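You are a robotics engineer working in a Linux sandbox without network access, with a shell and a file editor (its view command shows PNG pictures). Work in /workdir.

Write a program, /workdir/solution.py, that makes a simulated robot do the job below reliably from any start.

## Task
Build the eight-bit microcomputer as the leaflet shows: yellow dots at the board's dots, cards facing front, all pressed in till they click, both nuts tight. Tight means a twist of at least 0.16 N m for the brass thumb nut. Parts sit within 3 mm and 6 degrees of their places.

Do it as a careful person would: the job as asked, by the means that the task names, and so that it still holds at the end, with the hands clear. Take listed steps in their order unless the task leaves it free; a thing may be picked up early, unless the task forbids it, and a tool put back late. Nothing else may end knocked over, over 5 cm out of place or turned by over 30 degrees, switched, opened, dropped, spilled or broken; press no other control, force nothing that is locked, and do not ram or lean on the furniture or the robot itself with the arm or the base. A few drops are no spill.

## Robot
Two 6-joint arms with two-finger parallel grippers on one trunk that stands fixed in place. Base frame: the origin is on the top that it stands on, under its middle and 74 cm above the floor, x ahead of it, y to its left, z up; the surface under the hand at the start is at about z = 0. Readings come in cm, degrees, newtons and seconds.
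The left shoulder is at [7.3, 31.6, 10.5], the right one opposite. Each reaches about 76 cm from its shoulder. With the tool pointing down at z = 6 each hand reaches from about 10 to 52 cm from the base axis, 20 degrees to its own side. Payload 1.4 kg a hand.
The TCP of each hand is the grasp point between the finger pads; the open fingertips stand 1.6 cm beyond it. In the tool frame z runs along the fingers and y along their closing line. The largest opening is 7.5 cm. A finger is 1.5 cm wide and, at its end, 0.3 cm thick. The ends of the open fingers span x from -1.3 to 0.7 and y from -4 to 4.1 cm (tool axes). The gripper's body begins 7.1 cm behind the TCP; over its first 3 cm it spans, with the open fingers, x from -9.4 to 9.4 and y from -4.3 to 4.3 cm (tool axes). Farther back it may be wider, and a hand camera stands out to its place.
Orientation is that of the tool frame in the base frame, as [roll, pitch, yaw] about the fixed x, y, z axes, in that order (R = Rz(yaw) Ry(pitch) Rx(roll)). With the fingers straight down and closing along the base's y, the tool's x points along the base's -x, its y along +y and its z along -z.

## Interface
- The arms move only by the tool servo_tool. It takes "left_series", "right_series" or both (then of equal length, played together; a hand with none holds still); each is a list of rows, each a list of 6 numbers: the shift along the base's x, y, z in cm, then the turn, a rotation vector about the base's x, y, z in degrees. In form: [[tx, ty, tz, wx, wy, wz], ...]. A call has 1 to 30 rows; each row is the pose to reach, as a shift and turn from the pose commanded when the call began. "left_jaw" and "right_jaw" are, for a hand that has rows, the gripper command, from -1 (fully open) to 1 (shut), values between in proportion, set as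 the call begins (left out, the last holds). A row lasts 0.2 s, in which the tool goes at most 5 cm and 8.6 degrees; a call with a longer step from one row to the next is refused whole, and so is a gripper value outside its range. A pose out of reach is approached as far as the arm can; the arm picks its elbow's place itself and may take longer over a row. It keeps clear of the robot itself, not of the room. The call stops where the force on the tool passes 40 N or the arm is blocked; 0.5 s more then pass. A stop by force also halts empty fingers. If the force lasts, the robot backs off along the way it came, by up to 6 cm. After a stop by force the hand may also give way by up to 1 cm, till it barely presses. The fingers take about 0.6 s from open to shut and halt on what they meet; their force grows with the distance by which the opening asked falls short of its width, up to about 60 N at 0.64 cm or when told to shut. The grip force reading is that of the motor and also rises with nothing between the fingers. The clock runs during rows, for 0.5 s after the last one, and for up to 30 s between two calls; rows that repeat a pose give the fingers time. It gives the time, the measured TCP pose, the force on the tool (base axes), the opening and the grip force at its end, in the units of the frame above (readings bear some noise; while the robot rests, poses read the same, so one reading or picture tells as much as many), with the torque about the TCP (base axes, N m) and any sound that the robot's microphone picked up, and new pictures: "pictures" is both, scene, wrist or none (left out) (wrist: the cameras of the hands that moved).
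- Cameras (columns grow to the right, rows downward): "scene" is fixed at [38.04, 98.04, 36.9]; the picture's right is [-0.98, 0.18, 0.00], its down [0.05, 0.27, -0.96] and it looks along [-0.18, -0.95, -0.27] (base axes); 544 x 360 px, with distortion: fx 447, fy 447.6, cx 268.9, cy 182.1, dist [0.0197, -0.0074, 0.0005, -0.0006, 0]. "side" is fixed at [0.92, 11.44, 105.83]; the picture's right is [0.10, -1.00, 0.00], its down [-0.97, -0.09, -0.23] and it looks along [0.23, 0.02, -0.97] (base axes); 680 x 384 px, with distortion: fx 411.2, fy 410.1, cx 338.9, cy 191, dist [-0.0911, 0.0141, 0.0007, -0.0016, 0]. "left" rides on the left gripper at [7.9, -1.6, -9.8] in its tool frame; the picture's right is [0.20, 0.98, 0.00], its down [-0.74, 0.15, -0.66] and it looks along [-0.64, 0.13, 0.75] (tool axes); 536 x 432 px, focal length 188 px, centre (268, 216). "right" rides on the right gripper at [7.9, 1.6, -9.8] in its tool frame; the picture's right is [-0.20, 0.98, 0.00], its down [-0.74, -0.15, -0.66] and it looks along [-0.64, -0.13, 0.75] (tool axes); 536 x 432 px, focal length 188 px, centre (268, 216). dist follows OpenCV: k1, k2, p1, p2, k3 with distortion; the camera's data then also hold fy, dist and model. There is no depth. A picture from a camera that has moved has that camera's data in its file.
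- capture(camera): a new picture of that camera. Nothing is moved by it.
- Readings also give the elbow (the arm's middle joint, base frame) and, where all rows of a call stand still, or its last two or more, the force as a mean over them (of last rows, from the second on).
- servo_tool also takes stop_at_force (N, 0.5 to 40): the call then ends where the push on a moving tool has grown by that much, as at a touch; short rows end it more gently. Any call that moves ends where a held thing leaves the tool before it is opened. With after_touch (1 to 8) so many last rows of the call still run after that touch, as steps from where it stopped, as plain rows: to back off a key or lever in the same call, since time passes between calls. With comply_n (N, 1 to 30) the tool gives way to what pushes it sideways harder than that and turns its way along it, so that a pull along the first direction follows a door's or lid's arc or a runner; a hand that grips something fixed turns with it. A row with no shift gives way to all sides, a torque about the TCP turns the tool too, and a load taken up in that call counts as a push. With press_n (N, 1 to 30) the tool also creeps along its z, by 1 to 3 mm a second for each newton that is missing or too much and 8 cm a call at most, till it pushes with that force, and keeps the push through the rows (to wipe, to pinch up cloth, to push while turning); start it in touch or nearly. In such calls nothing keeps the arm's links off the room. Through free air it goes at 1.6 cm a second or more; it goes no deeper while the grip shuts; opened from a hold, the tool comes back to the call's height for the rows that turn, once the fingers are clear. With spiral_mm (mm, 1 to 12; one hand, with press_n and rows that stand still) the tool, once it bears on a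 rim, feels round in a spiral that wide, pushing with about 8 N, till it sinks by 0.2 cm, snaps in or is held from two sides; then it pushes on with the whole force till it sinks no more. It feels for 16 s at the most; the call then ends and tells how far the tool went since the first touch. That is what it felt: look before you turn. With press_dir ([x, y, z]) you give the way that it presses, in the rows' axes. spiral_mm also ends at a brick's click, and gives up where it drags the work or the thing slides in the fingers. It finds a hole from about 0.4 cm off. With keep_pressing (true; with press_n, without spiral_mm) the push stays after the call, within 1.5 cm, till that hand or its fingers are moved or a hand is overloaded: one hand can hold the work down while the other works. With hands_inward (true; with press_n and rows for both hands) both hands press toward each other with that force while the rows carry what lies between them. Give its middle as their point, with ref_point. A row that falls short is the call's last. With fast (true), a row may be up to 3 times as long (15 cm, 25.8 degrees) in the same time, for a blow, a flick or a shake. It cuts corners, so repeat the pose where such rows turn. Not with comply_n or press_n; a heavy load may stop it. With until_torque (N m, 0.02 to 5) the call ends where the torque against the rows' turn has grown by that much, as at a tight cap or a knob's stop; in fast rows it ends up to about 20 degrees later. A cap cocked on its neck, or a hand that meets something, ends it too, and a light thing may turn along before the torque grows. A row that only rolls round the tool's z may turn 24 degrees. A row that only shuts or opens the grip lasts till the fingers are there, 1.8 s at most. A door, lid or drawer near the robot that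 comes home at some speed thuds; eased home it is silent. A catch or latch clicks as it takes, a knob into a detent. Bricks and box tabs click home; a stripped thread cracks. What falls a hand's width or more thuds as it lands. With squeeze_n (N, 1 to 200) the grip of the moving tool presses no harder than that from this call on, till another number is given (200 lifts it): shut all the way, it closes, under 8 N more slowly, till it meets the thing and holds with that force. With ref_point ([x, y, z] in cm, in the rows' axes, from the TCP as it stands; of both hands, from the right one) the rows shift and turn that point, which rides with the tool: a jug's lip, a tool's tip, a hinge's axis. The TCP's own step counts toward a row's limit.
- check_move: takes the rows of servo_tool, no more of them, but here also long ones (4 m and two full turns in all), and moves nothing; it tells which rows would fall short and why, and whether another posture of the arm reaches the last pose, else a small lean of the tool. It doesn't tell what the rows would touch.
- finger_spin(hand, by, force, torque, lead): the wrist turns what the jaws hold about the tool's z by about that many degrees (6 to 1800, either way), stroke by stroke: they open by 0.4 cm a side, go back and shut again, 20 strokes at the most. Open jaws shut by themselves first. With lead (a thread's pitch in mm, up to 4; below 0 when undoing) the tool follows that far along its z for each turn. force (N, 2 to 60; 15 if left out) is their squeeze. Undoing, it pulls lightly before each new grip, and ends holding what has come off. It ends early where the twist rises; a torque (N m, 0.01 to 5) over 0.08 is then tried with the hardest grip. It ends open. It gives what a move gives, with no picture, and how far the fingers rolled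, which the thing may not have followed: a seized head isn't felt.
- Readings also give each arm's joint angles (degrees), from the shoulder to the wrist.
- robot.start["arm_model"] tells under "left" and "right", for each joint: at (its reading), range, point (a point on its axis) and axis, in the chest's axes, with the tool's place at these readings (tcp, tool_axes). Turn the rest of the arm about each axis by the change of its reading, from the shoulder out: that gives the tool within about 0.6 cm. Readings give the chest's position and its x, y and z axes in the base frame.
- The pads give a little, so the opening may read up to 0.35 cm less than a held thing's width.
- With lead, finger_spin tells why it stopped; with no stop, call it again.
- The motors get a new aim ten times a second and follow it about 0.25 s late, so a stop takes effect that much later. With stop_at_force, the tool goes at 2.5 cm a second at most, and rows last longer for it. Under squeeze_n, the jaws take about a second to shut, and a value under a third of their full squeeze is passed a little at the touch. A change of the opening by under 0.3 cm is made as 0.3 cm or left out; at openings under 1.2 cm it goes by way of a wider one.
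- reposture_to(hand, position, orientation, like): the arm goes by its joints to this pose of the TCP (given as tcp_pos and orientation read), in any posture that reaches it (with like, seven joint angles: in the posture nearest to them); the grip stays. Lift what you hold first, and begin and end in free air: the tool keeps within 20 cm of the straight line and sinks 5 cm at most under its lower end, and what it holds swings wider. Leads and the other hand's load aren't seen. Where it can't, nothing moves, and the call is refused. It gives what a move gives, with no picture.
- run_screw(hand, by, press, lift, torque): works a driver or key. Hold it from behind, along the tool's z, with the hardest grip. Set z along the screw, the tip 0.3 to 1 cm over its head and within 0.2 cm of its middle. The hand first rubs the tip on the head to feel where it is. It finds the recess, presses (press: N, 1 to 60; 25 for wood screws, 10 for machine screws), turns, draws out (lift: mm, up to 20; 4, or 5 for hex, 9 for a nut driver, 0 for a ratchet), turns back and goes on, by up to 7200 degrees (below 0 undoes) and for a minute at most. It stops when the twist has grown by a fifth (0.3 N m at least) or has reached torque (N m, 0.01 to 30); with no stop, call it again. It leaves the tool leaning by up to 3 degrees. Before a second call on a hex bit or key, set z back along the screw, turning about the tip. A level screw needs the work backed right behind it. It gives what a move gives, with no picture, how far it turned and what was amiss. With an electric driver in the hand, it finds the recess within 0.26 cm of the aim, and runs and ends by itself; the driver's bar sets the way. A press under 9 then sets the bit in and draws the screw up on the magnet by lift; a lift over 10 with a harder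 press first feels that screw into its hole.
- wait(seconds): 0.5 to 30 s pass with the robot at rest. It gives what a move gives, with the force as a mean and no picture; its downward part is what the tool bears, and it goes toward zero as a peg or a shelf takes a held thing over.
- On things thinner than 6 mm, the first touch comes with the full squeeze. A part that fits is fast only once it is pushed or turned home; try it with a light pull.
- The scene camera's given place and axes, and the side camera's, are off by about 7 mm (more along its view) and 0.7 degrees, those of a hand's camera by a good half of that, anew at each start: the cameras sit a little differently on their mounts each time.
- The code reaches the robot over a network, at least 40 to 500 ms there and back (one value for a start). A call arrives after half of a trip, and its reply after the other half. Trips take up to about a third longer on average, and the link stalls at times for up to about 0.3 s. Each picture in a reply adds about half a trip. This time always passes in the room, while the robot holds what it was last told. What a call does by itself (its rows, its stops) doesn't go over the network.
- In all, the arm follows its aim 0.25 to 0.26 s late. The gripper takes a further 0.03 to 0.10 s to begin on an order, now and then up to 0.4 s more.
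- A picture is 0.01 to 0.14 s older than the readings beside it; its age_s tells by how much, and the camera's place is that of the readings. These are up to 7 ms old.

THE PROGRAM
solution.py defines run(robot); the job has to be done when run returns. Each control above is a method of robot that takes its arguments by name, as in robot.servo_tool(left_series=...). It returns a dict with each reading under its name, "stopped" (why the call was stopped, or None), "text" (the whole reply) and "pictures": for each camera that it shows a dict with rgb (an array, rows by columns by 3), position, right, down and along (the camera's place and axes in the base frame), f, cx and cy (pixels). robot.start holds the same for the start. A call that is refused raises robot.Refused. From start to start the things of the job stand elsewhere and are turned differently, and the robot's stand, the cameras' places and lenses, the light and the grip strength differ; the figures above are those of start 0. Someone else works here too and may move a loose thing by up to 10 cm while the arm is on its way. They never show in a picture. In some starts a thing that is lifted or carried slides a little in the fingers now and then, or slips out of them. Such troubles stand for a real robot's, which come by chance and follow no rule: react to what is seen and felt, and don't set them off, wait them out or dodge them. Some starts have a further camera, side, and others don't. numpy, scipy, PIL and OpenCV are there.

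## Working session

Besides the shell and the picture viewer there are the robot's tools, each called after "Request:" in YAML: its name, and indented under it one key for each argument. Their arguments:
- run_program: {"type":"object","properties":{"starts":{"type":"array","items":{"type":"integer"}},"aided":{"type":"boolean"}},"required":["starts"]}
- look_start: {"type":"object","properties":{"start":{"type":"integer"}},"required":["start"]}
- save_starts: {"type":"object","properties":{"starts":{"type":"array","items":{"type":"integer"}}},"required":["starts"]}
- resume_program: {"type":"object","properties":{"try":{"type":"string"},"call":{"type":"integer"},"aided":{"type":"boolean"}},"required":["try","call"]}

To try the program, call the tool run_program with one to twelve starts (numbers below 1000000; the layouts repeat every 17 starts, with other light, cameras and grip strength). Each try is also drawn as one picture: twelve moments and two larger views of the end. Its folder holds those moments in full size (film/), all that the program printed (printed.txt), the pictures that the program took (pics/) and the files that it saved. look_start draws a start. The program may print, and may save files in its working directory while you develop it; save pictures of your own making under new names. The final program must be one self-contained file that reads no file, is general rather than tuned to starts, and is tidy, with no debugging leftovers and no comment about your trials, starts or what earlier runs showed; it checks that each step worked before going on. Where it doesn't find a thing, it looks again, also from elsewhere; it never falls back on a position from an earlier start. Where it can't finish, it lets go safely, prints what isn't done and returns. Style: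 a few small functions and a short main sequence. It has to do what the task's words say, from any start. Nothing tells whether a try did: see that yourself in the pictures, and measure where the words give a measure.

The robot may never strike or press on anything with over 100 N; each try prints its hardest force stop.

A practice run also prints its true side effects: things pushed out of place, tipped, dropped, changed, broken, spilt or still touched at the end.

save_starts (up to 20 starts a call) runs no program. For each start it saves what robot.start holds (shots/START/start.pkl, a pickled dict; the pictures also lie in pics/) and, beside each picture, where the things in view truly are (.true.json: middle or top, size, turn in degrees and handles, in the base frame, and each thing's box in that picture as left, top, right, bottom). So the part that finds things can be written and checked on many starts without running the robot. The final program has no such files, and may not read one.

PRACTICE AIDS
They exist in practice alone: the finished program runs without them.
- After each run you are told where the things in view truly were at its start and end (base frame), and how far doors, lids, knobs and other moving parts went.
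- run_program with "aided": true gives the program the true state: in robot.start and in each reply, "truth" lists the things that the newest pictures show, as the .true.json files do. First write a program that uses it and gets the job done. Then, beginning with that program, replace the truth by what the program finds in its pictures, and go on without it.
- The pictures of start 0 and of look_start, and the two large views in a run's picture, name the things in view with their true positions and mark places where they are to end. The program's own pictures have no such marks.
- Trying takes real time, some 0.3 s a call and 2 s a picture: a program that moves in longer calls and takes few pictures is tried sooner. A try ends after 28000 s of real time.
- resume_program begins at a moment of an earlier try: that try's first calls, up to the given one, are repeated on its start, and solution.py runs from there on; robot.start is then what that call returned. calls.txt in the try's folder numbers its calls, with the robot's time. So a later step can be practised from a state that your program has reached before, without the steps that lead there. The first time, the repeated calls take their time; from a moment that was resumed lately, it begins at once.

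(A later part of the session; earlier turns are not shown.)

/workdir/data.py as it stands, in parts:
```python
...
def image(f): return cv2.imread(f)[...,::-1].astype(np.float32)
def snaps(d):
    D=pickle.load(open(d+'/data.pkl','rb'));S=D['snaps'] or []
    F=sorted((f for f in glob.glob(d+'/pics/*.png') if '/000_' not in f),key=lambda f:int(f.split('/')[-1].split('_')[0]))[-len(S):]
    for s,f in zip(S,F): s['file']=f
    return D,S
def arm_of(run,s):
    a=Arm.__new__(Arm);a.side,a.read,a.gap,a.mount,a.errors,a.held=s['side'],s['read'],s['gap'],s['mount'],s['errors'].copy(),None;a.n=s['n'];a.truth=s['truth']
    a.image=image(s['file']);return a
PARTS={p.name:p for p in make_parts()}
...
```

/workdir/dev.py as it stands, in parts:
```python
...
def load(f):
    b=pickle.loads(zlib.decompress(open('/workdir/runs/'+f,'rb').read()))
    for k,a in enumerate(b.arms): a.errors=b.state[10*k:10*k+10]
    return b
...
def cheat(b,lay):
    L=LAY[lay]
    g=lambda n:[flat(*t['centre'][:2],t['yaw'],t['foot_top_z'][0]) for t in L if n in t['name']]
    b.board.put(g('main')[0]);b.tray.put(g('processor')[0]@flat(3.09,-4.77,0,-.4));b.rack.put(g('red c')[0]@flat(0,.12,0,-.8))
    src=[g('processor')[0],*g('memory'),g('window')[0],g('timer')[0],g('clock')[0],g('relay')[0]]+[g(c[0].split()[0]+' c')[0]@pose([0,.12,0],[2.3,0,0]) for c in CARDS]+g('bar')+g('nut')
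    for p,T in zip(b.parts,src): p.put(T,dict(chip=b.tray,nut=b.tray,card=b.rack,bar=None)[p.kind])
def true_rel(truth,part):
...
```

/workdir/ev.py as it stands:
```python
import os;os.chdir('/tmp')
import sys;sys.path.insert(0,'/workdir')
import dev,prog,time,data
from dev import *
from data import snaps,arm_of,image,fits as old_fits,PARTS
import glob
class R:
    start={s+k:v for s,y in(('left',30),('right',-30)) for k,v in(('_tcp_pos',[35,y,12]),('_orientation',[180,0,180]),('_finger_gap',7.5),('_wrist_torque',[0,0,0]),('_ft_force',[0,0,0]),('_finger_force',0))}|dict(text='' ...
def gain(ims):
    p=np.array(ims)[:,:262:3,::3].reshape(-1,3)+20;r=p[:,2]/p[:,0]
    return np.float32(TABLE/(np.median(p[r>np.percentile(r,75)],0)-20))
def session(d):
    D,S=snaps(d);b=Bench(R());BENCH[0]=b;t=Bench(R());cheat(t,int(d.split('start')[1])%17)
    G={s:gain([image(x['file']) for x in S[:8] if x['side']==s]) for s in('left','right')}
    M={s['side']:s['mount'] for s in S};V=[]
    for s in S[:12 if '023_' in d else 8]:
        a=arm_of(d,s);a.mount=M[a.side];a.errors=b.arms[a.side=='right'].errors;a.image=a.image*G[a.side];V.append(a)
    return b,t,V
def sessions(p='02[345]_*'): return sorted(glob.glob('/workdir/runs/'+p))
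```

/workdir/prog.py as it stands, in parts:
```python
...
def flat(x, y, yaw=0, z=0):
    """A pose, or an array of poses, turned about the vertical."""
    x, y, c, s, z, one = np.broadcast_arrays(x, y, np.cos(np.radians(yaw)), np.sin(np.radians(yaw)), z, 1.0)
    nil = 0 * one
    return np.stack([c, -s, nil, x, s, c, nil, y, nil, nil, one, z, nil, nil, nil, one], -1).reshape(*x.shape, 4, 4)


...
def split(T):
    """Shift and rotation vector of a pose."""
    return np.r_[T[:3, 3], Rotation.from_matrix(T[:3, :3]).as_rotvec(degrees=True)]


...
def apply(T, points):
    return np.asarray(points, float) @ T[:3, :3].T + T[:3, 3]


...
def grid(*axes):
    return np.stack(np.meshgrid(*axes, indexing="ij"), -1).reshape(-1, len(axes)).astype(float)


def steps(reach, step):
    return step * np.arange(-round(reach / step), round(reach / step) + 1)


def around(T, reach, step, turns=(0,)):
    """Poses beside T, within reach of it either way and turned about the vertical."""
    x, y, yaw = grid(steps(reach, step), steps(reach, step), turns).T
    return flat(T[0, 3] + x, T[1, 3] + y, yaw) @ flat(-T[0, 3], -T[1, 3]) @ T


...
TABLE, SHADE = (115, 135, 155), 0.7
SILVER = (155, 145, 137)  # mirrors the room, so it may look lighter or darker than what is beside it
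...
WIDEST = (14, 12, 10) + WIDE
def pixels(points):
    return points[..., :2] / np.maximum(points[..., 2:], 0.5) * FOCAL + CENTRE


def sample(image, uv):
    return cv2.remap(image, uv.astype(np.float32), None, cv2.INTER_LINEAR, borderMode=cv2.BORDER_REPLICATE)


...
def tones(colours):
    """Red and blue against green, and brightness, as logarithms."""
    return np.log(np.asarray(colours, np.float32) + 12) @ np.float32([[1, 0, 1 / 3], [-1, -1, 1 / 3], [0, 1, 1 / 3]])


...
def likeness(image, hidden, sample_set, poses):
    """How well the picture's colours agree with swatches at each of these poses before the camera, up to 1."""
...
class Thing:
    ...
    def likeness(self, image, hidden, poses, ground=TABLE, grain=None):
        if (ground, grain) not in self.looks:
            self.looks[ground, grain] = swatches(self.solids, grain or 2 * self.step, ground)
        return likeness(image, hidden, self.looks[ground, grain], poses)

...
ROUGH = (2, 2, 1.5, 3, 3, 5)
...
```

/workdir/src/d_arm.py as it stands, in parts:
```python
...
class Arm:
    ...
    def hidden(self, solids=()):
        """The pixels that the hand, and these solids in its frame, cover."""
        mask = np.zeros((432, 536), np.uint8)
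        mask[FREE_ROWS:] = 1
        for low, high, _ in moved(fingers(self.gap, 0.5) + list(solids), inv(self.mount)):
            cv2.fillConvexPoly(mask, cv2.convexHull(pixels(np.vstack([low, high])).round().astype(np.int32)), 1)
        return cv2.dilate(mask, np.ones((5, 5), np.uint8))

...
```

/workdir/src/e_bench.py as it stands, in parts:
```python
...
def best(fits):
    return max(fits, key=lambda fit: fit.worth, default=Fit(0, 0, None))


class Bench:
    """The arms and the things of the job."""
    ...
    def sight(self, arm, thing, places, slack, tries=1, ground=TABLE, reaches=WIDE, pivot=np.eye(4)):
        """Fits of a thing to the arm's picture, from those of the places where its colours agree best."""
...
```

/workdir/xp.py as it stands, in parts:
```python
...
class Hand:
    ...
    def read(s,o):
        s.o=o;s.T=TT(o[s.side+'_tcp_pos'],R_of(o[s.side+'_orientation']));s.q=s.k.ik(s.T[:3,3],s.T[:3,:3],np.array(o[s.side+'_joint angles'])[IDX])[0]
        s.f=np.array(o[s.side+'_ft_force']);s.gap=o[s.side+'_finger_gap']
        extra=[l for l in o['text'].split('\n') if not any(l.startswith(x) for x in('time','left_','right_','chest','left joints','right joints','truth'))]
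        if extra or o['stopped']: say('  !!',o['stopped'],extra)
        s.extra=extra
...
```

```bash
cd /workdir; f=runs/034_start152/log.txt; n=$(grep -n "FIT black card" $f | head -1 | cut -d: -f1); awk -v n=$n 'NR>=n' $f | cut -c1-180 | head -100
```

```text
[747] FIT black card real 1422 cpu 148
[749]  plan black card left tilt 5 [  4.17  -5.03 122.79  60.14  92.45 -81.09] None 0.3s
[751]    opening +2.8
[753]     see rack  w 0.46 q 0.48 3 [-0.05  0.08  0.12  1.62 -1.95  0.12]
[754]  grip
[756]     see rack  w 0.37 q 0.37  [-0.01  0.03  0.03  0.11 -0.12  0.04]
[757]    settle 1 [ 0.05  0.15 -0.04] [-0.44  0.09  0.01] bias [ 0.02  0.23 -0.21  0.52  0.04 -0.  ]
[762]    settle 5 [ 0.07 -0.    0.01] [-0.07 -0.23  0.05] bias [-0.09 -0.48  0.19  0.16  0.03 -0.26]
[763]     see rack  w 0.36 q 0.39  [ 0.02  0.03  0.01  0.03 -0.03 -0.13]
[765]    grip 0.7 52.3
[766]  insert
[770]     see board  w 0.19 q 0.35 3 [ 0.07 -0.05  0.22  0.09 -0.66 -0.17]
[770]     held w 0.19 q 0.35 moved 0.00 rel [-0.3  -0.1   3.1  -0.18] true [-0.12 -0.13  3.2   0.    2.  ]
[770]  gauge
[775]     see board  w 0.21 q 0.36  [-0.11 -0.01 -0.07  0.39  0.05 -0.03]
[775]     held w 0.21 q 0.36 moved 0.00 rel [ 1.16 -0.08  2.18 -0.12] true [ 1.18 -0.05  2.3  -1.    2.  ]
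[777]    settle 2 [-0.03  0.06 -0.09] [-0.19 -0.02 -0.04] bias [-0.04 -0.46  0.99 -0.47 -0.24  0.03]
[778]     see board  w 0.21 q 0.38  [ 0.22  0.08  0.07 -0.24 -0.07  0.29]
[778]     held w 0.21 q 0.38 moved 0.00 rel [ 0.92 -0.01  1.22 -0.27] true [ 0.97  0.02  1.4  -1.    2.  ]
[779]    settle 1 [-0.02  0.01 -0.05] [-0.25  0.01 -0.01] bias [-0.04 -0.46  0.99 -0.47 -0.24  0.03]
[780]     see board  w 0.21 q 0.38  [-0.03 -0.    0.    0.06  0.09  0.01]
[780]     held w 0.21 q 0.38 moved 0.00 rel [ 1.2   0.01  1.34 -0.02] true [1.27 0.06 1.5  0.   2.  ]
[782]    push 10 [-0.2 -1.5 11.6] [-0.28  0.04 -0.23]
[783]     see board  w 0.21 q 0.37  [-0.33 -0.02 -0.26  0.27  0.53 -0.16]
[783]     held w 0.21 q 0.37 moved 0.00 rel [ 1.18  0.12  0.57 -0.12] true [ 1.25  0.16  0.7  -1.    2.  ]
[783]   landed [1.2 0.  0.8] miss [-0.02  0.12 -0.23] true [ 1.25  0.16  0.7  -1.    2.  ]
[783]   height 0.23
[787]     see board  w 0.19 q 0.38  [ 0.09 -0.07  0.22 -0.1  -0.47 -0.17]
[787]     held w 0.19 q 0.38 moved 0.00 rel [-0.12 -0.18  1.5   0.  ] true [-0.11 -0.23  1.4   0.    2.  ]
[791]    settle 4 [-0.02  0.03 -0.05] [-0.    0.04  0.02] bias [ 0.02 -0.35  0.14  0.18  0.01  0.01]
[792]     see board  w 0.18 q 0.36  [ 0.28  0.11  0.03  0.09 -0.15  0.31]
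[792]     held w 0.18 q 0.36 moved 0.00 rel [-0.32 -0.04  1.05 -0.33] true [-0.43 -0.07  0.5  -1.    4.  ]
[801]    settle 9 [-0.01  0.01 -0.06] [ 0.03 -0.01 -0.18] bias [-0.09 -0.18  0.07  0.23 -0.1  -0.2 ]
[802]     see board  w 0.18 q 0.37  [-0.02  0.03 -0.    0.04 -0.1  -0.01]
[802]     held w 0.18 q 0.37 moved 0.00 rel [ 0.01 -0.02  1.06  0.19] true [-0.13 -0.03  0.5   0.    4.  ]
[804]    push 10 [-0.5 -1.8 13.4] [-0.31  0.03 -0.13]
[805]     see board  w 0.19 q 0.36  [-0.36 -0.08 -0.25 -0.03  0.66 -0.18]
[805]     held w 0.19 q 0.36 moved 0.00 rel [ 0.16 -0.    0.65  0.09] true [ 0.06 -0.    0.1   0.    3.  ]
[805]   landed [0.  0.  0.8] miss [ 0.16 -0.   -0.15] true [ 0.06 -0.    0.1   0.    3.  ]
[806]    push 10 [ 0.2  0.  13. ] [-0.08 -0.02  0.01]
[807]    push 13 [ 0.1 -1.7 15.9] [-0.02  0.03 -0.04]
[808]    push 16 [ 0.5 -2.  18.1] [-0.06  0.04 -0.08]
[809]    push 19 [-0.2  0.9 20.3] [-0.04  0.1  -0.1 ]
[810]    push 22 [-0.4  2.1 22. ] [-0.02  0.13 -0.17]
[811]    push 25 [ 1.  0. 26.] [-0.13  0.03 -0.4 ]
[813]    opening +1.6
[815]  press_top
[816]    grip 0.0 40.3
[817]     see board  w 0.20 q 0.37  [ 0.2   0.04  0.21  0.05 -0.42 -0.01]
[819]    settle 2 [ 0.01 -0.06 -0.02] [-0.03  0.07 -0.1 ] bias [ 0.09  0.17  0.17  0.22 -0.02  0.01]
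[820]     see board  w 0.21 q 0.37  [ 0.15  0.04  0.07 -0.19 -0.03  0.22]
[821]    settle 1 [0.02 0.07 0.01] [-0.11 -0.01 -0.1 ] bias [ 0.09  0.17  0.17  0.22 -0.02  0.01]
[822]     see board  w 0.21 q 0.38  [-0.01 -0.01 -0.04 -0.07  0.01 -0.02]
[824]    push 10 [ 0.7 -4.1 11.8] [-0.24  0.11 -0.23]
[825]    push 13 [ 0.6 -3.2 14.8] [-0.14  0.19 -0.09]
[826]    push 16 [ 0.1 -1.5 18.5] [-0.06  0.57 -0.1 ]
[827]    push 19 [ 0.7 -1.8 20.1] [-0.03  0.28 -0.1 ]
[828]    push 22 [ 1.   0.  23.6] [-0.06  0.32 -0.23]
[829]    push 25 [ 1.8 -0.6 25.2] [-0.01  0.26 -0.24]
[830]    push 28 [ 1.  -1.  28.8] [-0.02  0.22 -0.29]
[831]    push 31 [-0.8  2.8 30.2] [ 0.02  0.18 -0.12]
[833] SETBACK the black card did not click
[833]  recover
[838]  locate
[845]     see board  w 0.29 q 0.42 3 [ 0.04  0.34 -0.09  0.74 -0.02 -0.94]
[845]     see black card  w 0.38 q 0.36 [ 0.16  0.77  0.04 -3.42]
[845]   by_seat True [ 0.   0.   0.4 -0.  -0.   0. ]
[845] FIT black card real 1598 cpu 157
[847]  plan black card right tilt 5 [ 55.41  -9.04 120.38  65.72  94.85  67.3 ] None 0.9s
[849]    opening +1.6
[851]     see board  w 0.25 q 0.36 3 [-0.01 -0.03  0.   -0.37 -0.17 -0.06]
[852]  grip
[853]    turn -0.06 [ 0.2  -1.03  1.01 -0.96  0.58 -0.75] 2.44
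[854]     see board  w 0.22 q 0.35  [-0.14  0.08  0.03  0.17 -0.03  0.33]
[855]    settle 1 [ 0.04  0.19 -0.02] [ 0.31 -0.05  0.16] bias [0. 0. 0. 0. 0. 0.]
[858] SETBACK something is in the right arm's way
[858]  recover
[863]  locate
[866]     see board  w 0.28 q 0.41 3 [ 0.04 -0.03 -0.04  0.24  0.47 -0.02]
[866]     see black card  w 0.48 q 0.36 [-0.11 -0.36  0.1  -0.1 ]
[866]   by_seat True [-0.  -0.   0.4 -0.  -0.  -0. ]
[866] FIT black card real 1623 cpu 161
[868]  plan black card right tilt 5 [ 69.27 -12.57 123.05  69.99  85.42 -98.97] None 1.0s
[870]    opening +1.6
[872]     see board  w 0.19 q 0.35 3 [-0.03  0.1  -0.02 -0.01  0.29  0.1 ]
[873]  grip
[874]    turn 0.04 [-0.42 -0.96  1.13 -1.06 -0.71  0.72] 2.38
[875]     see board  w 0.19 q 0.34  [ 0.16 -0.02  0.03  0.08 -0.06 -0.41]
[877]    settle 2 [-0.08  0.04 -0.01] [-0.06  0.05 -0.05] bias [ 0.02 -0.63  0.55  0.05 -0.06 -0.13]
[878]    settle 1 [-0.04 -0.06  0.02] [-0.16  0.04 -0.04] bias [ 0.02 -0.63  0.55  0.05 -0.06 -0.13]
[879]     see board  w 0.16 q 0.31  [-0.18  0.05 -0.04 -0.14 -0.06  0.42]
[881]    settle 2 [ 0.02  0.01 -0.06] [-0.23  0.36  0.17] bias [-0.05 -0.66  0.47 -0.11  0.22 -0.04]
[882]     see board  w 0.18 q 0.31  [ 0.    0.    0.    0.08  0.06 -0.02]
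[884]    grip 0.0 39.9
[884] SETBACK the fingers missed the black card
[884]  recover
[889]  locate
[892]     see board  w 0.29 q 0.40 3 [ 0.27 -0.27  0.01 -0.18 -0.51 -0.52]
[892]     see black card  w 0.47 q 0.39 [-0.11 -0.36  0.11 -0.23]
[892]   by_seat True [-0.  -0.   0.4 -0.  -0.  -0. ]
```

```bash
cd /workdir; python - <<'E'
from data import *
from dev import true_rel
D,S=snaps('/workdir/runs/034_start152')
p=PARTS['black card']
for s in S:
    if 785<s['n']<890: print(s['n'],true_rel(s['truth'],p))
D,S=snaps('/workdir/runs/034_start150')
for s in S:
    b=[t for t in s['truth'] or [] if 'bar' in t['name']]
    print(s['n'],s['side'],[t.get('box') for t in b],end=' | ')
E
python show.py 034_start152 z=1.5 cols=2 805 817 822 845
```

```text
787 [-0.11 -0.23  1.4   0.    2.  ]
792 [-0.43 -0.07  0.5  -1.    4.  ]
802 [-0.13 -0.03  0.5   0.    4.  ]
805 [ 0.06 -0.    0.1   0.    3.  ]
817 [ 0.16  0.01 -0.1   0.    5.  ]
820 [ 0.16  0.01 -0.1   0.    5.  ]
822 [ 0.16  0.01 -0.1   0.    5.  ]
845 [ 0.08  0.6   0.1  -1.   11.  ]
851 [ 0.08  0.6   0.1  -1.   11.  ]
854 [ 0.08  0.6   0.1  -1.   11.  ]
866 [-0.1   1.18  0.4   0.   22.  ]
872 [-0.1   1.18  0.4   0.   22.  ]
875 [-0.1   1.18  0.4   0.   22.  ]
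879 [-0.1   1.18  0.4   0.   22.  ]
882 [-0.1   1.18  0.4   0.   22.  ]
8 left [None] | 10 left [None] | 12 left [None] | 14 left [None] | 18 right [None] | 20 right [None] | 22 right [None] | 24 right [None] | 28 left [None] | 32 right [None] | 35 left [None] | 38 left [None] | 43 right [None] | 48 left [None] | 51 left [None] | 53 left [None] | 56 left [None] | 58 left [None] | 63 right [None] | 66 right [None] | 68 right [None] | 72 left [None] | 77 right [None] | 82 left [None] | 84 left [None] | 86 left [None] | 88 left [None] | 90 left [None] | 92 left [None] | 94 left [None] | 99 right [None] | 101 right [None] | 103 right [None] | 106 left [None] | 110 right [None] | 112 right [None] | 115 left [None] | 117 left [None] | 119 left [None] | 121 left [None] | 126 right [None] | 128 right [None] | 130 right [None] | 133 left [None] | 135 left [None] | 138 left [None] | 143 right [None] | 148 left [None] | 
```

View /tmp/m.png

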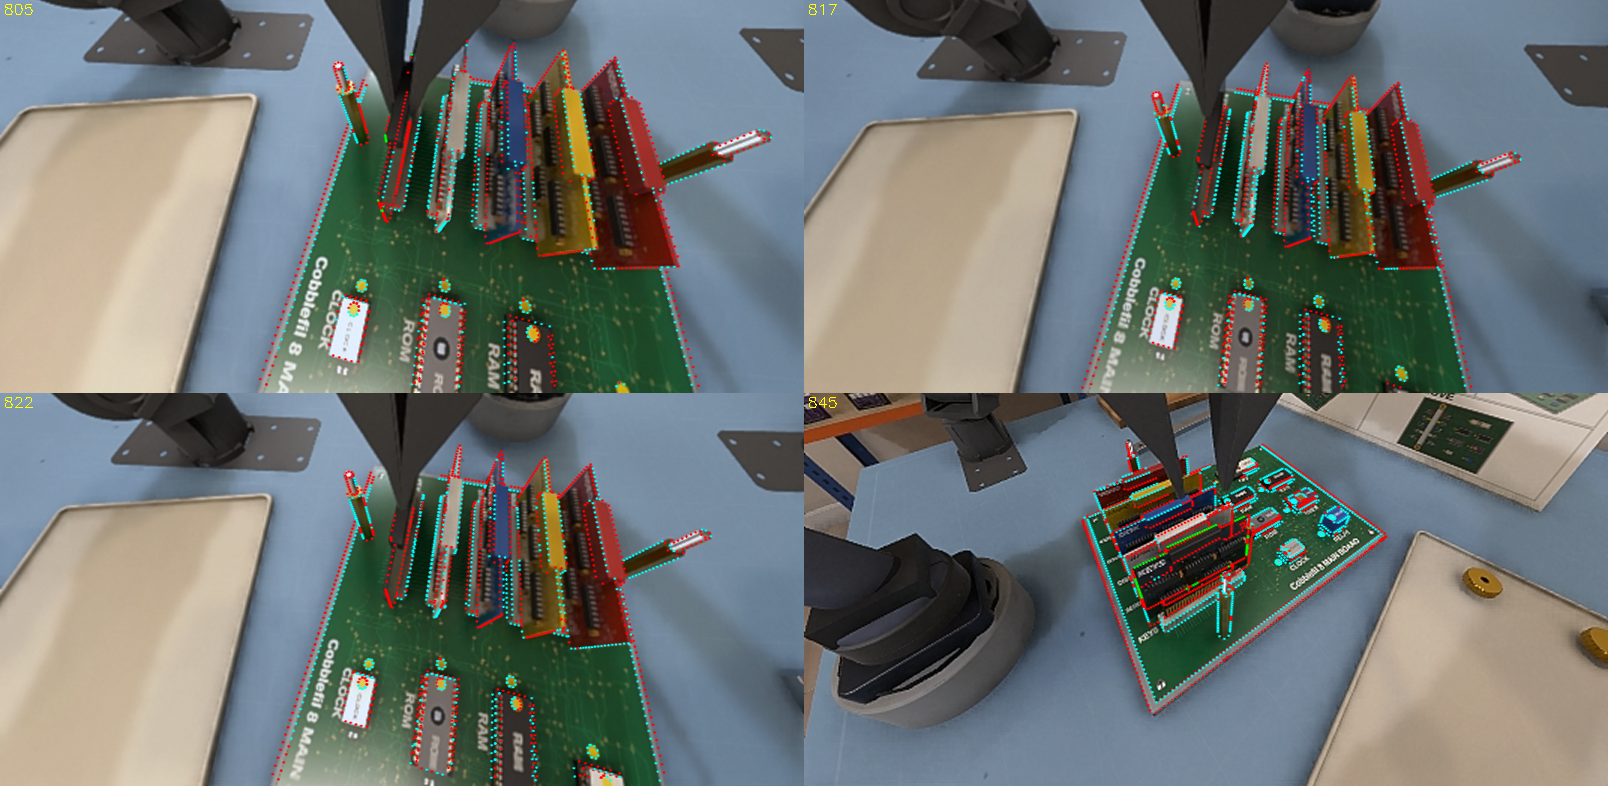

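```bash
cd /workdir; cat > cardp.py <<'E'
import glob,re,sys,numpy as np
n=0;tops=0
for f in sorted(glob.glob('runs/034*/log.txt')+glob.glob('runs/033*/log.txt')+glob.glob('runs/030*/log.txt')):
    s=open(f).read()
    for blk in re.split(r'\] FIT ',s)[1:]:
        name=blk.split(' real')[0]
        if 'card' not in name or 'landed' not in blk: continue
        n+=1
        L=re.findall(r'landed \[(.*?)\] miss \[(.*?)\](?: true (.*))?',blk)
        H=[l for l in blk.split('\n') if 'held' in l and 'true' in l]
        if 'press_top' in blk:
            tops+=1
            t=blk.split('press_top')[1]
            P=re.findall(r'push (\d+) \[(.*?)\] \[(.*?)\]',t)
            d=np.cumsum([[float(x) for x in p[2].split()] for p in P],0) if P else np.zeros((1,3))
            print(f[5:17],name[:5],len(L)-1,'miss',L[-1][1],'true',H[-1].split('true')[1],'top',P[-1][0] if P else '-','drift',np.round(np.linalg.norm(d[:,:2],axis=1),1),'SET' if 'SETBACK' in t else '')
print(n,tops)
E
python cardp.py | tr -s ' '
```

```text
034_start143 blue 1 miss -0.22 -0.06 -0.24 true [ 0.11 -0.03 0.4 0. 2. ] top 10 drift [0.2] 
034_start152 black 1 miss 0.16 -0. -0.15 true [ 0.06 -0. 0.1 0. 3. ] top 31 drift [0.3 0.5 1. 1.2 1.6 1.8 2. 2.2] SET
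172 2
```

```bash
cd /workdir; python show.py 034_start150 z=1.2 cols=3 raw 8 10 38 56 58 72 >/dev/null; python - <<'E'
from data import *
D,S=snaps('/workdir/runs/034_start150')
B=flat(8.8,12.2,-19)
for s in S:
    a=arm_of('',s);P=apply(inv(a.camera)@B,[[0,-9,1],[0,0,1],[0,9,1]]);uv=pixels(P)
    if (np.abs(uv[1]-[268,130])<[300,200]).all() and P[1,2]>3: print(s['n'],s['side'],uv.round().tolist(),P[1].round())
E
```

```text
8 left [[216.0, 129.0], [261.0, 72.0], [338.0, -26.0]] [ -1. -15.  20.]
10 left [[58.0, 10.0], [149.0, -16.0], [257.0, -46.0]] [-10. -19.  15.]
18 right [[327.0, 166.0], [322.0, 202.0], [319.0, 227.0]] [11. -3. 38.]
20 right [[505.0, 72.0], [502.0, 133.0], [501.0, 173.0]] [ 31. -11.  25.]
38 left [[233.0, 176.0], [270.0, 128.0], [325.0, 56.0]] [  0. -11.  24.]
56 left [[163.0, 131.0], [217.0, 97.0], [287.0, 53.0]] [ -6. -14.  22.]
58 left [[203.0, 48.0], [271.0, -66.0], [417.0, -312.0]] [  0. -20.  13.]
63 right [[391.0, 166.0], [394.0, 206.0], [396.0, 236.0]] [23. -2. 34.]
72 left [[232.0, 171.0], [270.0, 123.0], [326.0, 52.0]] [  0. -12.  24.]
```

View /tmp/m.png

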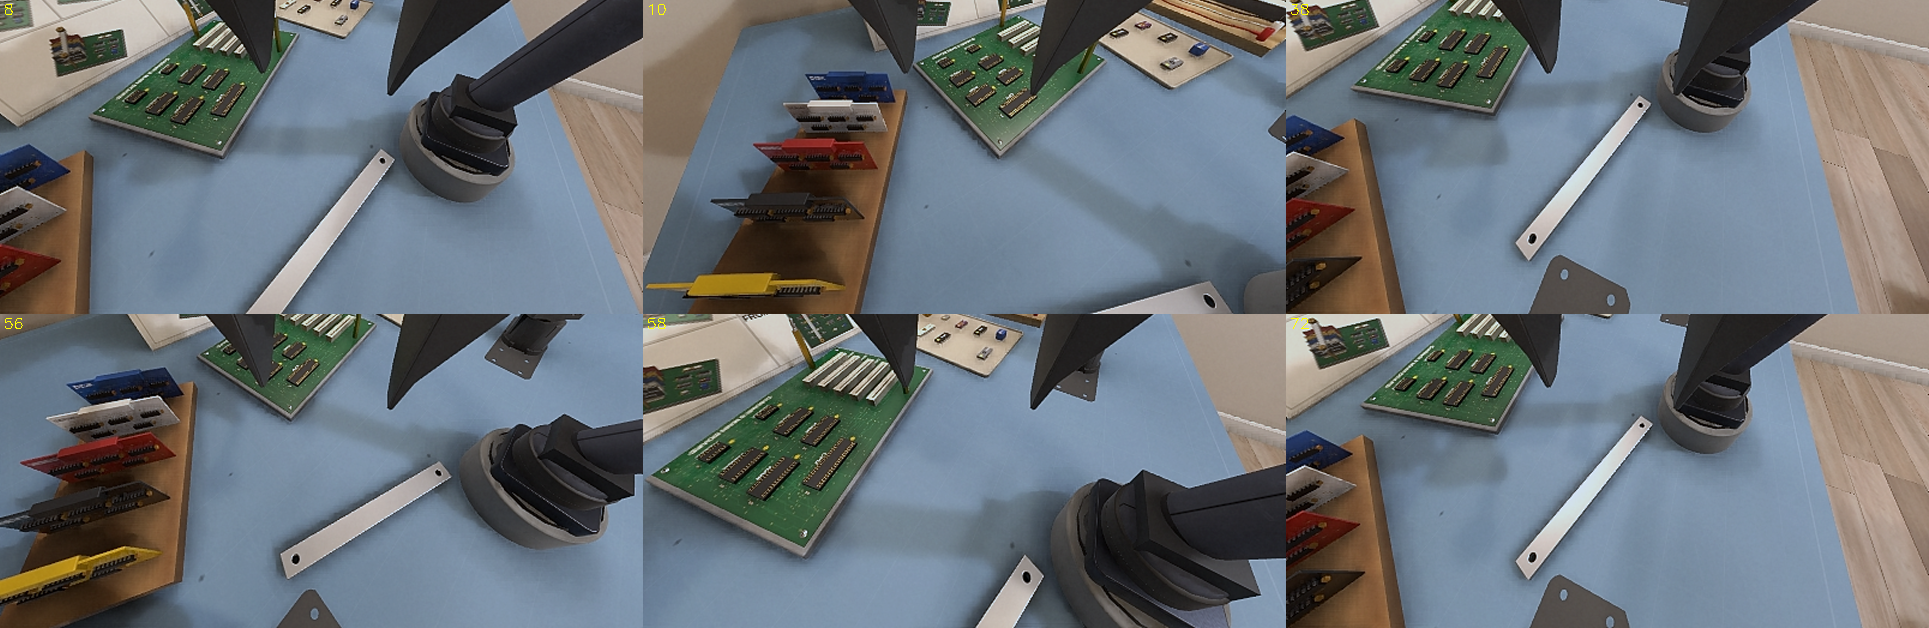

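```bash
cd /workdir; cat > t23.py <<'E'
from ev import *
from data import *
d='/workdir/runs/034_start150'
D,S=snaps(d);last={s['side']:s for s in S};S={s['n']:s for s in S}
for n in (8,38,56,72):
    s=S[n];b=Bench(R());cheat(b,14);bar=b.parts[12];T0=bar.pose;bar.local=None
    a=b.arms[0];a.read=s['read'];a.gap=s['gap'];a.errors[:]=S[38]['errors'];a.mount=last['left']['mount'];raw=image(s['file']);a.image=raw*last['left']['gain']
    places=around(T0,3,.3,steps(6,2));sc=bar.likeness(a.image,a.hidden(),inv(a.camera)@places)
    f=best(b.sight(a,bar,places,ROUGH,8,reaches=WIDEST));print(n,'near: like %.2f'%sc.max(),'%.2f %.2f'%f[:2],split(f.pose))
    uv=pixels(apply(inv(a.camera)@f.pose,grid([0],steps(6,3),[1])));print(sample(raw,uv[None])[0].round().tolist(),tones(sample(a.image,uv[None]))[0].round(2).tolist())
    places=around(flat(12,14),9,.75,steps(90,6));sc=bar.likeness(a.image,a.hidden(),inv(a.camera)@places);k=sc.argmax();print('   best anywhere %.2f'%sc[k],split(places[k]))
print(tones(SILVER),tones(TABLE))
E
python t23.py; f=runs/034_start149/log.txt; awk '/^\[11(7[5-9]|[89].)\]|^\[12[0-5][0-9]\]/' $f | grep -v hindrance | cut -c1-150
```

```text
8 near: like 0.47 0.38 0.92 [  9.63  12.54   0.51  -0.86  -4.42 -19.59]
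[[219.0, 197.0, 180.0], [228.0, 204.0, 186.0], [242.0, 218.0, 199.0], [250.0, 227.0, 205.0], [232.0, 207.0, 185.0]] [[0.03999999910593033, -0.009999999776482582, 5.230000019073486], [0.03999999910593033, -0.009999999776482582, 5.269999980926514], [0.03999999910593033, -0.009999999776482582, 5.329999923706055], [0.029999999329447746, -0.019999999552965164, 5.360000133514404], [0.03999999910593033, -0.029999999329447746, 5.28000020980835]]
   best anywhere 0.38 [  9.75  13.25   0.     0.     0.   -12.  ]
38 near: like 0.46 0.27 0.71 [  9.68  12.64   0.66  -2.58  -8.22 -20.16]
[[243.0, 217.0, 199.0], [255.0, 238.0, 217.0], [255.0, 250.0, 230.0], [253.0, 248.0, 229.0], [254.0, 229.0, 206.0]] [[0.05000000074505806, -0.009999999776482582, 5.329999923706055], [0.0, -0.009999999776482582, 5.400000095367432], [-0.03999999910593033, -0.0, 5.440000057220459], [-0.03999999910593033, 0.0, 5.429999828338623], [0.03999999910593033, -0.019999999552965164, 5.369999885559082]]
   best anywhere 0.41 [12.75 20.    0.    0.    0.   84.  ]
56 near: like 0.54 0.36 0.86 [  9.27  12.87   0.7    0.4   -0.79 -19.63]
[[211.0, 190.0, 174.0], [222.0, 199.0, 181.0], [230.0, 204.0, 186.0], [221.0, 197.0, 176.0], [209.0, 186.0, 164.0]] [[0.03999999910593033, -0.009999999776482582, 5.199999809265137], [0.03999999910593033, -0.009999999776482582, 5.239999771118164], [0.05000000074505806, -0.009999999776482582, 5.269999980926514], [0.05000000074505806, -0.029999999329447746, 5.230000019073486], [0.05000000074505806, -0.03999999910593033, 5.179999828338623]]
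   best anywhere 0.42 [  9.75  13.25   0.     0.     0.   -18.  ]
72 near: like 0.38 0.26 0.64 [  9.61  12.59   0.61  -3.08  -8.91 -20.13]
[[250.0, 225.0, 206.0], [255.0, 242.0, 223.0], [254.0, 253.0, 237.0], [255.0, 255.0, 238.0], [255.0, 236.0, 214.0]] [[0.03999999910593033, -0.009999999776482582, 5.360000133514404], [-0.009999999776482582, -0.0, 5.409999847412109], [-0.05999999865889549, 0.019999999552965164, 5.449999809265137], [-0.05999999865889549, 0.009999999776482582, 5.449999809265137], [0.009999999776482582, -0.019999999552965164, 5.389999866485596]]
   best anywhere 0.42 [  6.   15.5   0.    0.    0.  -54. ]
[ 0.06 -0.05  5.06] [-0.15  0.13  4.98]
[1176]    grip 2.23 45.6
[1178]    turn 0.1 [ 0.5   2.49 -0.7   1.57 -0.22  1.32] 2.23
[1182]   stroke False 2115
[1183]    settle 1 [ 0.06 -0.07 -0.01] [-0.17  0.21  0.17] bias [-0.24  0.17 -0.51  0.67 -0.31 -0.38]
[1184]     see board  w 0.16 q 0.38  [-0.02 -0.05 -0.05 -0.16  0.05  0.03]
[1186]    grip 2.23 46.6
[1188]   !! stopped in row 15 (right hand): the torque grew by the amount asked; the commanded pose is now the measured one []
[1188]    turn -0.28 [0. 0. 0. 0. 0. 0.] 2.23
[1189]    turn 0.53 [ 0.53  1.77 -2.59  2.48  1.01  5.82] 2.24
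[1193]   stroke True 2229
[1196]    settle 3 [-0.03  0.03  0.07] [ 0.07  0.08 -0.33] bias [-0.2  -1.07  1.31 -0.96  0.21  1.55]
[1197]     see board  w 0.16 q 0.39  [ 0.   -0.06  0.05 -0.11 -0.06 -0.01]
[1199]    grip 0.0 46.3
[1199] SETBACK the back nut is not on its stud
[1199]  recover
[1204]  locate
[1207]     see board  w 0.23 q 0.41 3 [ 0.04  0.05  0.01 -0.22 -0.25 -0.01]
[1207]     see back nut  w 0.19 q 0.60 [ 0.17 -0.18 -0.21 -0.  ]
[1207]   by_seat True [ 0.17 -0.18  0.19  0.    0.   -0.  ]
[1207] FIT back nut real 2658 cpu 168
[1207]  tighten
[1230]  strokes left 120 tilt 25
[1234]     see board  w 0.19 q 0.36 3 [-0.13 -0.4  -0.11 -0.33 -0.43 -0.03]
[1237]    settle 3 [-0.02 -0.01  0.1 ] [ 0.09 -0.05 -0.31] bias [-0.2  -0.54  0.45 -0.07 -0.25 -0.36]
[1238]     see board  w 0.15 q 0.33  [-0.06  0.25  0.15  0.01 -0.19  0.19]
[1240]    grip 2.24 47.7
[1241]   !! stopped in row 3 (left hand): the torque grew by the amount asked; the commanded pose is now the measured one []
[1241]    turn -0.22 [0. 0. 0. 0. 0. 0.] 2.23
[1242]    turn 0.54 [ 0.36 -1.95  2.02 -1.99  1.37  4.79] 2.23
[1245]   stroke True 2241
[1250]    settle 5 [-0.03  0.01  0.12] [ 0.08 -0.07  0.12] bias [-0.29 -1.53  2.35 -1.67 -0.15  0.97]
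[1251]     see board  w 0.17 q 0.34  [-0.01 -0.03  0.01  0.   -0.01 -0.07]
[1253]    grip 2.24 46.9
[1254]   !! stopped in row 5 (left hand): the torque grew by the amount asked; the commanded pose is now the measured one []
[1254]    turn -0.15 [0. 0. 0. 0. 0. 0.] 2.21
[1255]    turn 0.6 [ 0.46 -1.34  1.65 -2.02  1.18  5.1 ] 2.21
[1258]   stroke True 2253
[1259] FIT front nut real 2725 cpu 170
```

```bash
cd /workdir; grep -h "started" runs/034_*/log.txt | cut -c1-80 | tr -s ' ' | tr '\n' ';'; echo; for f in runs/034_*/log.txt; do echo $f $(grep -E "strokes|stroke True" $f | cut -d' ' -f2- | tr -s ' ' | tr '\n' ';'); done; f=runs/034_start146/log.txt; awk '/^\[10[3-6].\]|^\[12[89].\]|^\[130.\]/' $f | grep -v hindrance | cut -c1-130
```

```text
[1254] started 45 [-7.7 -0.4 1.9] 0.09 dz -0.20;[1538] started 135 [ 3.2 -2.1 3.4] 0.07 dz 0.08;[924] started 60 [-2.9 -7. 1.1] 0.08 dz -0.15;[1287] started 135 [2.9 1.4 4.5] 0.06 dz 0.02;[807] started 135 [-1.6 -0.4 2.9] 0.09 dz -0.07;[1081] started 90 [ 0.2 -9.5 0.3] 0.1 dz -0.06;[1016] started 75 [-5.2 4.3 0.7] 0.06 dz -0.21;[1389] started 60 [-5.4 -0.6 1. ] 0.07 dz -0.21;[1118] started 150 [ 2.8 -1.5 1.9] 0.07 dz 0.01;[1379] started 150 [ 2.3 -2.6 2.6] 0.09 dz 0.08;[1009] started 165 [ 4.6 -1.5 4.5] 0.06 dz -0.11;[1352] started 75 [-1.5 -7.9 0.4] 0.1 dz -0.01;[988] started 90 [-4.4 -7.5 0.3] 0.09 dz -0.05;[1245] started 150 [-3.4 -6.1 1.6] 0.08 dz -0.07;[970] started 60 [-7.5 1. 0.5] 0.09 dz -0.08;[1370] started 165 [ 5. -0.6 3.1] 0.09 dz -0.08;[922] started 15 [2.5 4.2 5.5] -0.01 dz -0.10;[1239] started 75 [-1.9 -5.8 2.8] 0.06 dz -0.02;[960] started 75 [-5.2 -7.7 0.1] 0.11 dz -0.09;[1333] started 60 [-1.9 -5.4 1.7] 0.07 dz -0.09;
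runs/034_start138/log.txt strokes left 222 tilt 5; stroke True 2223; stroke True 2223; strokes left 222 tilt 0; stroke True 2271; stroke True 2283;
runs/034_start139/log.txt strokes left 222 tilt 0; stroke True 528; stroke True 2076; stroke True 2262; strokes right 222 tilt 0; stroke True 2217; stroke True 2223;
runs/034_start141/log.txt strokes left 222 tilt 0; stroke True 2223; stroke True 2229; strokes left 156 tilt 0; stroke True 2142; stroke True 2154;
runs/034_start142/log.txt strokes left 222 tilt 0; stroke True 81; stroke True 2223; stroke True 2229; strokes left 222 tilt 0; stroke True 2244; stroke True 2244;
runs/034_start143/log.txt strokes left 222 tilt 5; stroke True 2226; stroke True 2244; strokes left 222 tilt 0; stroke True 2226; stroke True 2244;
runs/034_start144/log.txt strokes left 222 tilt 0; stroke True 2229; stroke True 2235; strokes left 222 tilt 0; stroke True 2229; stroke True 2229;
runs/034_start145/log.txt strokes left 144 tilt 25; stroke True 2220; stroke True 2238; strokes left 222 tilt 0; stroke True 2220; stroke True 2220;
runs/034_start146/log.txt strokes left 222 tilt 5; stroke True 2232; stroke True 2238; strokes left 222 tilt 0; stroke True 2229; stroke True 2235;
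runs/034_start148/log.txt strokes left 108 tilt 35; stroke True 2253; stroke True 2265; strokes left 222 tilt 5; stroke True 2229; stroke True 2241;
runs/034_start149/log.txt strokes right 126 tilt 25; stroke True 2229; strokes left 120 tilt 25; stroke True 2241; stroke True 2253; strokes left 222 tilt 5; stroke True 2232; stroke True 2250;
runs/034_start150/log.txt
runs/034_start152/log.txt
[1030]    grip 2.26 51.6
[1034]    turn 0.1 [ 0.06 -0.56  1.46  0.33  0.11  0.66] 2.26
[1040]   stroke False 924
[1042]    settle 2 [ 0.05  0.06 -0.04] [-0.3   0.15  0.24] bias [-0.13  0.17  0.28  0.16  0.19 -0.01]
[1043]     see board  w 0.18 q 0.43  [ 0.04  0.14  0.01  0.24 -0.03  0.07]
[1045]    grip 2.23 52.1
[1046]   !! stopped in row 6 (left hand): the torque grew by the amount asked; the commanded pose is now the measured one []
[1046]    turn -0.08 [0. 0. 0. 0. 0. 0.] 2.23
[1047]    turn 0.05 [-0.39  1.26 -1.16 -1.33  0.17  2.37] 2.23
[1048]    turn 0.09 [ 0.05  1.33 -1.27 -1.29  0.17  2.46] 2.23
[1049]    turn 0.07 [-0.43  1.37 -1.35 -1.27  0.3   2.52] 2.23
[1050]    turn 0.1 [-0.42  1.36 -1.34 -1.25  0.61  2.32] 2.23
[1051]    turn 0.06 [-0.45  1.33 -1.29 -1.29  0.57  2.29] 2.23
[1052]    turn 0.06 [-0.45  1.32 -1.29 -1.29  0.63  2.38] 2.23
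[1053]    turn 0.11 [-0.47  1.27 -1.23 -1.34  0.6   2.36] 2.23
[1054]    turn 0.08 [-0.44  1.42 -1.44 -1.12  0.67  2.37] 2.23
[1055]    turn 0.1 [-0.48  1.49 -1.56 -1.    0.64  2.52] 2.23
[1056]    turn 0.11 [-0.46  1.62 -1.75 -0.77  0.64  2.23] 2.23
[1057]    turn 0.05 [-0.49  1.79 -1.97 -0.56  0.62  2.28] 2.23
[1058]    turn 0.06 [-0.48  1.44 -1.49  0.36  0.66  2.41] 2.23
[1059]    turn 0.12 [-0.48  1.13 -1.04 -1.34  0.61  2.31] 2.23
[1060]    turn 0.1 [-0.45  0.78 -0.69 -1.03  0.72  2.43] 2.23
[1061]    turn 0.07 [-0.45  1.2  -1.12 -1.19  0.72  2.53] 2.23
[1062]    turn 0.06 [-0.52  0.39  0.16 -0.98  0.55  2.46] 2.23
[1063]    turn 0.06 [-0.5   0.61  0.17 -0.98  0.57  2.47] 2.23
[1064]    turn 0.1 [-0.53 -0.11  0.5  -1.03  0.46  2.25] 2.23
[1065]    turn 0.06 [-0.48 -1.39  0.54 -1.05  0.57  2.29] 2.23
[1066]    turn 0.08 [-0.43 -1.48  0.7  -1.14  0.72  2.55] 2.23
[1067]    turn 0.06 [-0.46 -1.53  0.76 -1.16  0.63  2.51] 2.23
[1068]    turn 0.08 [-0.42 -1.52  0.75 -1.12  0.64  2.55] 2.23
[1069]    turn 0.07 [-0.42 -1.54  0.78 -1.08  0.66  2.76] 2.23
[1283]   stroke False 2214
[1285]    settle 2 [-0.06  0.08 -0.01] [0.09 0.05 0.16] bias [0.04 0.17 0.22 0.12 0.29 1.96]
[1286]     see board  w 0.18 q 0.43  [-0.04 -0.07  0.04 -0.06  0.02 -0.04]
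[1288]    grip 2.26 51.9
[1289]   !! stopped in row 8 (left hand): the torque grew by the amount asked; the commanded pose is now the measured one []
[1289]    turn -0.1 [0. 0. 0. 0. 0. 0.] 2.26
[1290]    turn 0.45 [-0.32 -1.03 -0.22 -1.33 -0.65  3.96] 2.23
[1293]   stroke True 2232
[1295]    settle 2 [ 0.03 -0.    0.05] [0.15 0.07 0.22] bias [-0.11  0.11  0.06  0.28  0.31  0.91]
[1296]     see board  w 0.18 q 0.44  [ 0.01  0.05 -0.01  0.03  0.05  0.  ]
[1298]    grip 2.23 51.9
[1299]   !! stopped in row 3 (left hand): the torque grew by the amount asked; the commanded pose is now the measured one []
[1299]    turn -0.28 [0. 0. 0. 0. 0. 0.] 2.23
[1300]    turn 0.33 [ 0.13  0.55 -1.47 -1.33 -0.69  4.67] 2.23
[1301]    turn 0.6 [ 0.37  1.5  -1.62 -1.45 -0.74  5.81] 2.23
[1304]   stroke True 2238
[1305] FIT front nut real 2687 cpu 170
[1307]  plan front nut left tilt 10 [ -40.06   53.51   52.37   71.38  100.25 -103.75] None 1.7s
[1308]    opening +1.7
```

```bash
cd /workdir; python - <<'E'
import glob,re,pickle,numpy as np
LAY=pickle.load(open('layouts.pkl','rb'))
T=[];F=[]
for f in sorted(glob.glob('runs/03*/log.txt')+glob.glob('runs/029*/log.txt')):
    lay=int(re.search(r'start(\d+)',f)[1])%17;B=[t for t in LAY[lay] if 'bar' in t['name']][0]
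    s=open(f).read().split('SURVEYED')[0]
    for m in re.finditer(r"confirm bar \[(.*?)\] \[(.*?)\]",s):
        w=max((tuple(map(float,x.strip(" '").split('/'))) for x in m[1].split(',')));p=np.array(m[2].split(),float)
        (T if np.linalg.norm(p[:2]-B['centre'][:2])<3 and abs((p[5]-B['yaw']+90)%180-90)<10 else F).append(w)
print('true',sorted(T)[:14],len(T),'minq',sorted(q for w,q in T)[:8]);print('false',sorted(F)[-8:],sorted(q for w,q in F)[-8:],len(F))
E
for a in "139 1136 1150" "139 672 680" "138 903 910" "142 340 352" "143 690 700" "143 726 736" "146 815 830"; do set -- $a; echo "== $a"; awk -v a=$2 -v b=$3 '{n=substr($1,2)+0} n>=a&&n<=b' runs/034_start$1/log.txt | grep -v "see board" | cut -c1-170; done
```

```text
true [(0.14, 0.39), (0.31, 0.75), (0.32, 0.68), (0.32, 0.84), (0.34, 0.51), (0.37, 0.45), (0.38, 0.53), (0.38, 0.58), (0.38, 0.58), (0.38, 0.7), (0.38, 0.75), (0.39, 0.53), (0.39, 0.68), (0.39, 0.72)] 48 minq [0.39, 0.45, 0.48, 0.51, 0.51, 0.51, 0.53, 0.53]
false [(0.16, 0.27), (0.16, 0.36), (0.18, 0.3), (0.18, 0.39), (0.19, 0.15), (0.3, 0.7), (0.48, 0.76), (0.49, 0.72)] [0.31, 0.33, 0.36, 0.38, 0.39, 0.7, 0.72, 0.76] 28
== 139 1136 1150
[1137]   stroke False 1818
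[1138]    settle 1 [ 0.03 -0.   -0.04] [-0.08 -0.16 -0.04] bias [ 0.07  0.04 -0.25  0.55  0.01  2.85]
[1141]    grip 2.24 46.2
[1142]   !! stopped in row 21 (left hand): the torque grew by the amount asked; the commanded pose is now the measured one []
[1142]    turn -0.02 [0. 0. 0. 0. 0. 0.] 2.24
[1143]    turn 0.06 [-0.2   0.92 -1.37 -0.15  0.18  1.26] 2.24
[1144]    turn 0.08 [-0.29  0.62 -1.06 -0.42  0.53  1.37] 2.24
[1145]    turn 0.08 [-0.21  0.46 -1.45 -0.9  -0.41  1.45] 2.24
[1146]    turn 0.06 [-0.2   0.85 -1.3  -0.02  0.74  1.46] 2.24
[1147]    turn 0.05 [-0.33  0.97 -1.45 -0.92  0.61  1.73] 2.24
[1148]    turn 0.08 [-0.28  0.86 -1.34 -0.44  0.28  1.47] 2.24
[1149]    turn 0.06 [-0.28  0.32 -1.73 -0.58  0.22  1.67] 2.24
[1150]    turn 0.08 [-0.3   0.92 -1.41  0.36  0.61  1.66] 2.24
== 139 672 680
[672]     held w 0.26 q 0.38 moved 0.00 rel [ 0.01 -0.04  0.63  0.35] true [ 0.12 -0.06  0.6   1.    0.  ]
[672]   landed [0.  0.  0.8] miss [ 0.01 -0.04 -0.17] true [ 0.12 -0.06  0.6   1.    0.  ]
[673]    push 10 [-2.8  2.  12.8] [-0.03 -0.03 -0.02]
[674]    push 13 [-2.5  1.7 16.2] [ 0.03  0.04 -0.05]
[675]    push 16 [-3.4  2.8 17.8] [-0.11 -0.03 -0.09]
[676]    push 19 [-3.1  2.6 21. ] [ 0.02  0.03 -0.05]
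[677]   !! stopped in row 3 (left hand): the force on the tool passed its limit at 40 N (the readings are from after the stop); the commanded pose is now the measured one
[677] SETBACK the left arm was stopped in row 3 (left hand): the force on the tool passed its limit at 40 N (the readings are from after the stop); the commanded pose is 
[677]  recover
== 138 903 910
[903]    push 10 [-1.1  0.  11.7] [-0.03 -0.03 -0.15]
[904]     held w 0.27 q 0.40 moved 0.00 rel [-0.08 -0.01  0.58 -0.06] true [ 0.  -0.1  0.5  0.   0. ]
[904]   landed [0.  0.  0.8] miss [-0.08 -0.01 -0.22] true [ 0.  -0.1  0.5  0.   0. ]
[905]    push 10 [-0.2 -0.9 13.5] [ 0.   -0.   -0.01]
[906]    push 13 [-0.1 -0.2 16.2] [-0.02 -0.04 -0.03]
[907]    push 16 [ 0.1  0.3 19.1] [ 0.01 -0.04 -0.07]
[908]   !! stopped in row 3 (left hand): the force on the tool passed its limit at 40 N (the readings are from after the stop); the commanded pose is now the measured one
[908] SETBACK the left arm was stopped in row 3 (left hand): the force on the tool passed its limit at 40 N (the readings are from after the stop); the commanded pose is 
[908]  recover
== 142 340 352
[343]     held w 0.28 q 0.44 moved 0.03 rel [-0.4   0.01  1.55  0.25] true [-0.4  -0.1   1.43  0.    2.  ]
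[346]    settle 3 [0.01 0.02 0.04] [ 0.26 -0.03  0.1 ] bias [-0.02 -1.29  0.48  0.36  0.01 -0.14]
[347]     held w 0.28 q 0.46 moved 0.01 rel [ 0.04  0.05  0.74 -0.33] true [0.   0.   0.63 0.   1.  ]
[349]   !! None ["left hand out of reach, approached as far as the arm can: row 6 (row 6: the arm would meet the robot's body; short by 0.6 cm and 2.0 degrees)"]
[349] SETBACK the left arm fell short
[349]  recover
== 143 690 700
[690]    settle 8 [-0.01 -0.04  0.03] [-0.09  0.04  0.1 ] bias [-0.11 -1.2  -0.02  0.41 -0.48 -0.07]
[691]     held w 0.24 q 0.44 moved 0.00 rel [-0.01  0.02  1.15 -0.13] true [ 0.04 -0.03  1.1   0.    1.  ]
[693]    push 10 [ 0.2  0.6 11.6] [-0.29 -0.28 -0.34]
[694]     held w 0.25 q 0.45 moved 0.00 rel [ 0.17  0.05  0.62 -0.05] true [ 0.13 -0.06  0.6   0.    0.  ]
[694]   landed [0.  0.  0.8] miss [ 0.17  0.05 -0.18] true [ 0.13 -0.06  0.6   0.    0.  ]
[695]    push 10 [-2.3  3.3 14.3] [ 0.   -0.05 -0.03]
[696]    push 13 [-4.4  2.1 18.5] [-0.05 -0.01 -0.09]
[697]   !! None ["left hand out of reach, approached as far as the arm can: row 2 (row 2: the arm would meet the robot's body; short by 0.4 cm and 1.0 degrees)"]
[697] SETBACK the left arm fell short
[697]  recover
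== 143 726 736
[727]    settle 4 [-0.03  0.03  0.08] [-0.26 -0.06  0.23] bias [-0.34 -1.04  0.25 -0.03 -0.32 -0.18]
[728]     held w 0.25 q 0.44 moved 0.00 rel [ 0.01 -0.07  1.18 -0.35] true [ 0.01 -0.13  1.1  -1.    1.  ]
[730]    push 10 [-4.  -0.7 13.8] [-0.23 -0.13 -0.35]
[731]     held w 0.24 q 0.46 moved 0.00 rel [ 0.17  0.04  0.63 -0.29] true [ 0.13 -0.06  0.6  -1.    0.  ]
[731]   landed [0.  0.  0.8] miss [ 0.17  0.04 -0.17] true [ 0.13 -0.06  0.6  -1.    0.  ]
[732]    push 10 [-5.8  0.1 14.4] [-0.01 -0.01 -0.03]
[733]    push 13 [-6.   0.9 16.9] [-0.07 -0.03 -0.05]
[734]   !! None ["left hand out of reach, approached as far as the arm can: row 2 (row 2: the arm would meet the robot's body; short by 0.3 cm and 1.0 degrees)"]
[734] SETBACK the left arm fell short
[734]  recover
== 146 815 830
[816]    push 2 [-0.4 -0.2  3.8] [ 0.01  0.   -0.01]
[817]     held w 0.21 q 0.50 moved 0.03 rel [   0.56    0.03    1.45 -179.68] true [0.57 1.5  1.3  1.   2.  ]
[817]   landed [0.6 0.  1.8] miss [-0.04  0.03 -0.35] true [0.57 1.5  1.3  1.   2.  ]
[817]   height 0.35
[822]    settle 1 [-0.   -0.04 -0.01] [-0.11  0.06 -0.09] bias [-0.01 -0.65  0.29  0.16  0.09 -0.17]
[825]    push 2 [0.3 0.4 4.7] [ 0.01  0.01 -0.01]
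[826]   landed [0.  0.  1.8] miss [-0.02 -0.05 -0.3 ] true [-0.12  1.73  0.7   0.    4.  ]
[828]    push 2 [-2.7  0.2  6.7] [-0.01  0.01  0.04]
[828] SETBACK the bar does not go down
[828]  recover
```

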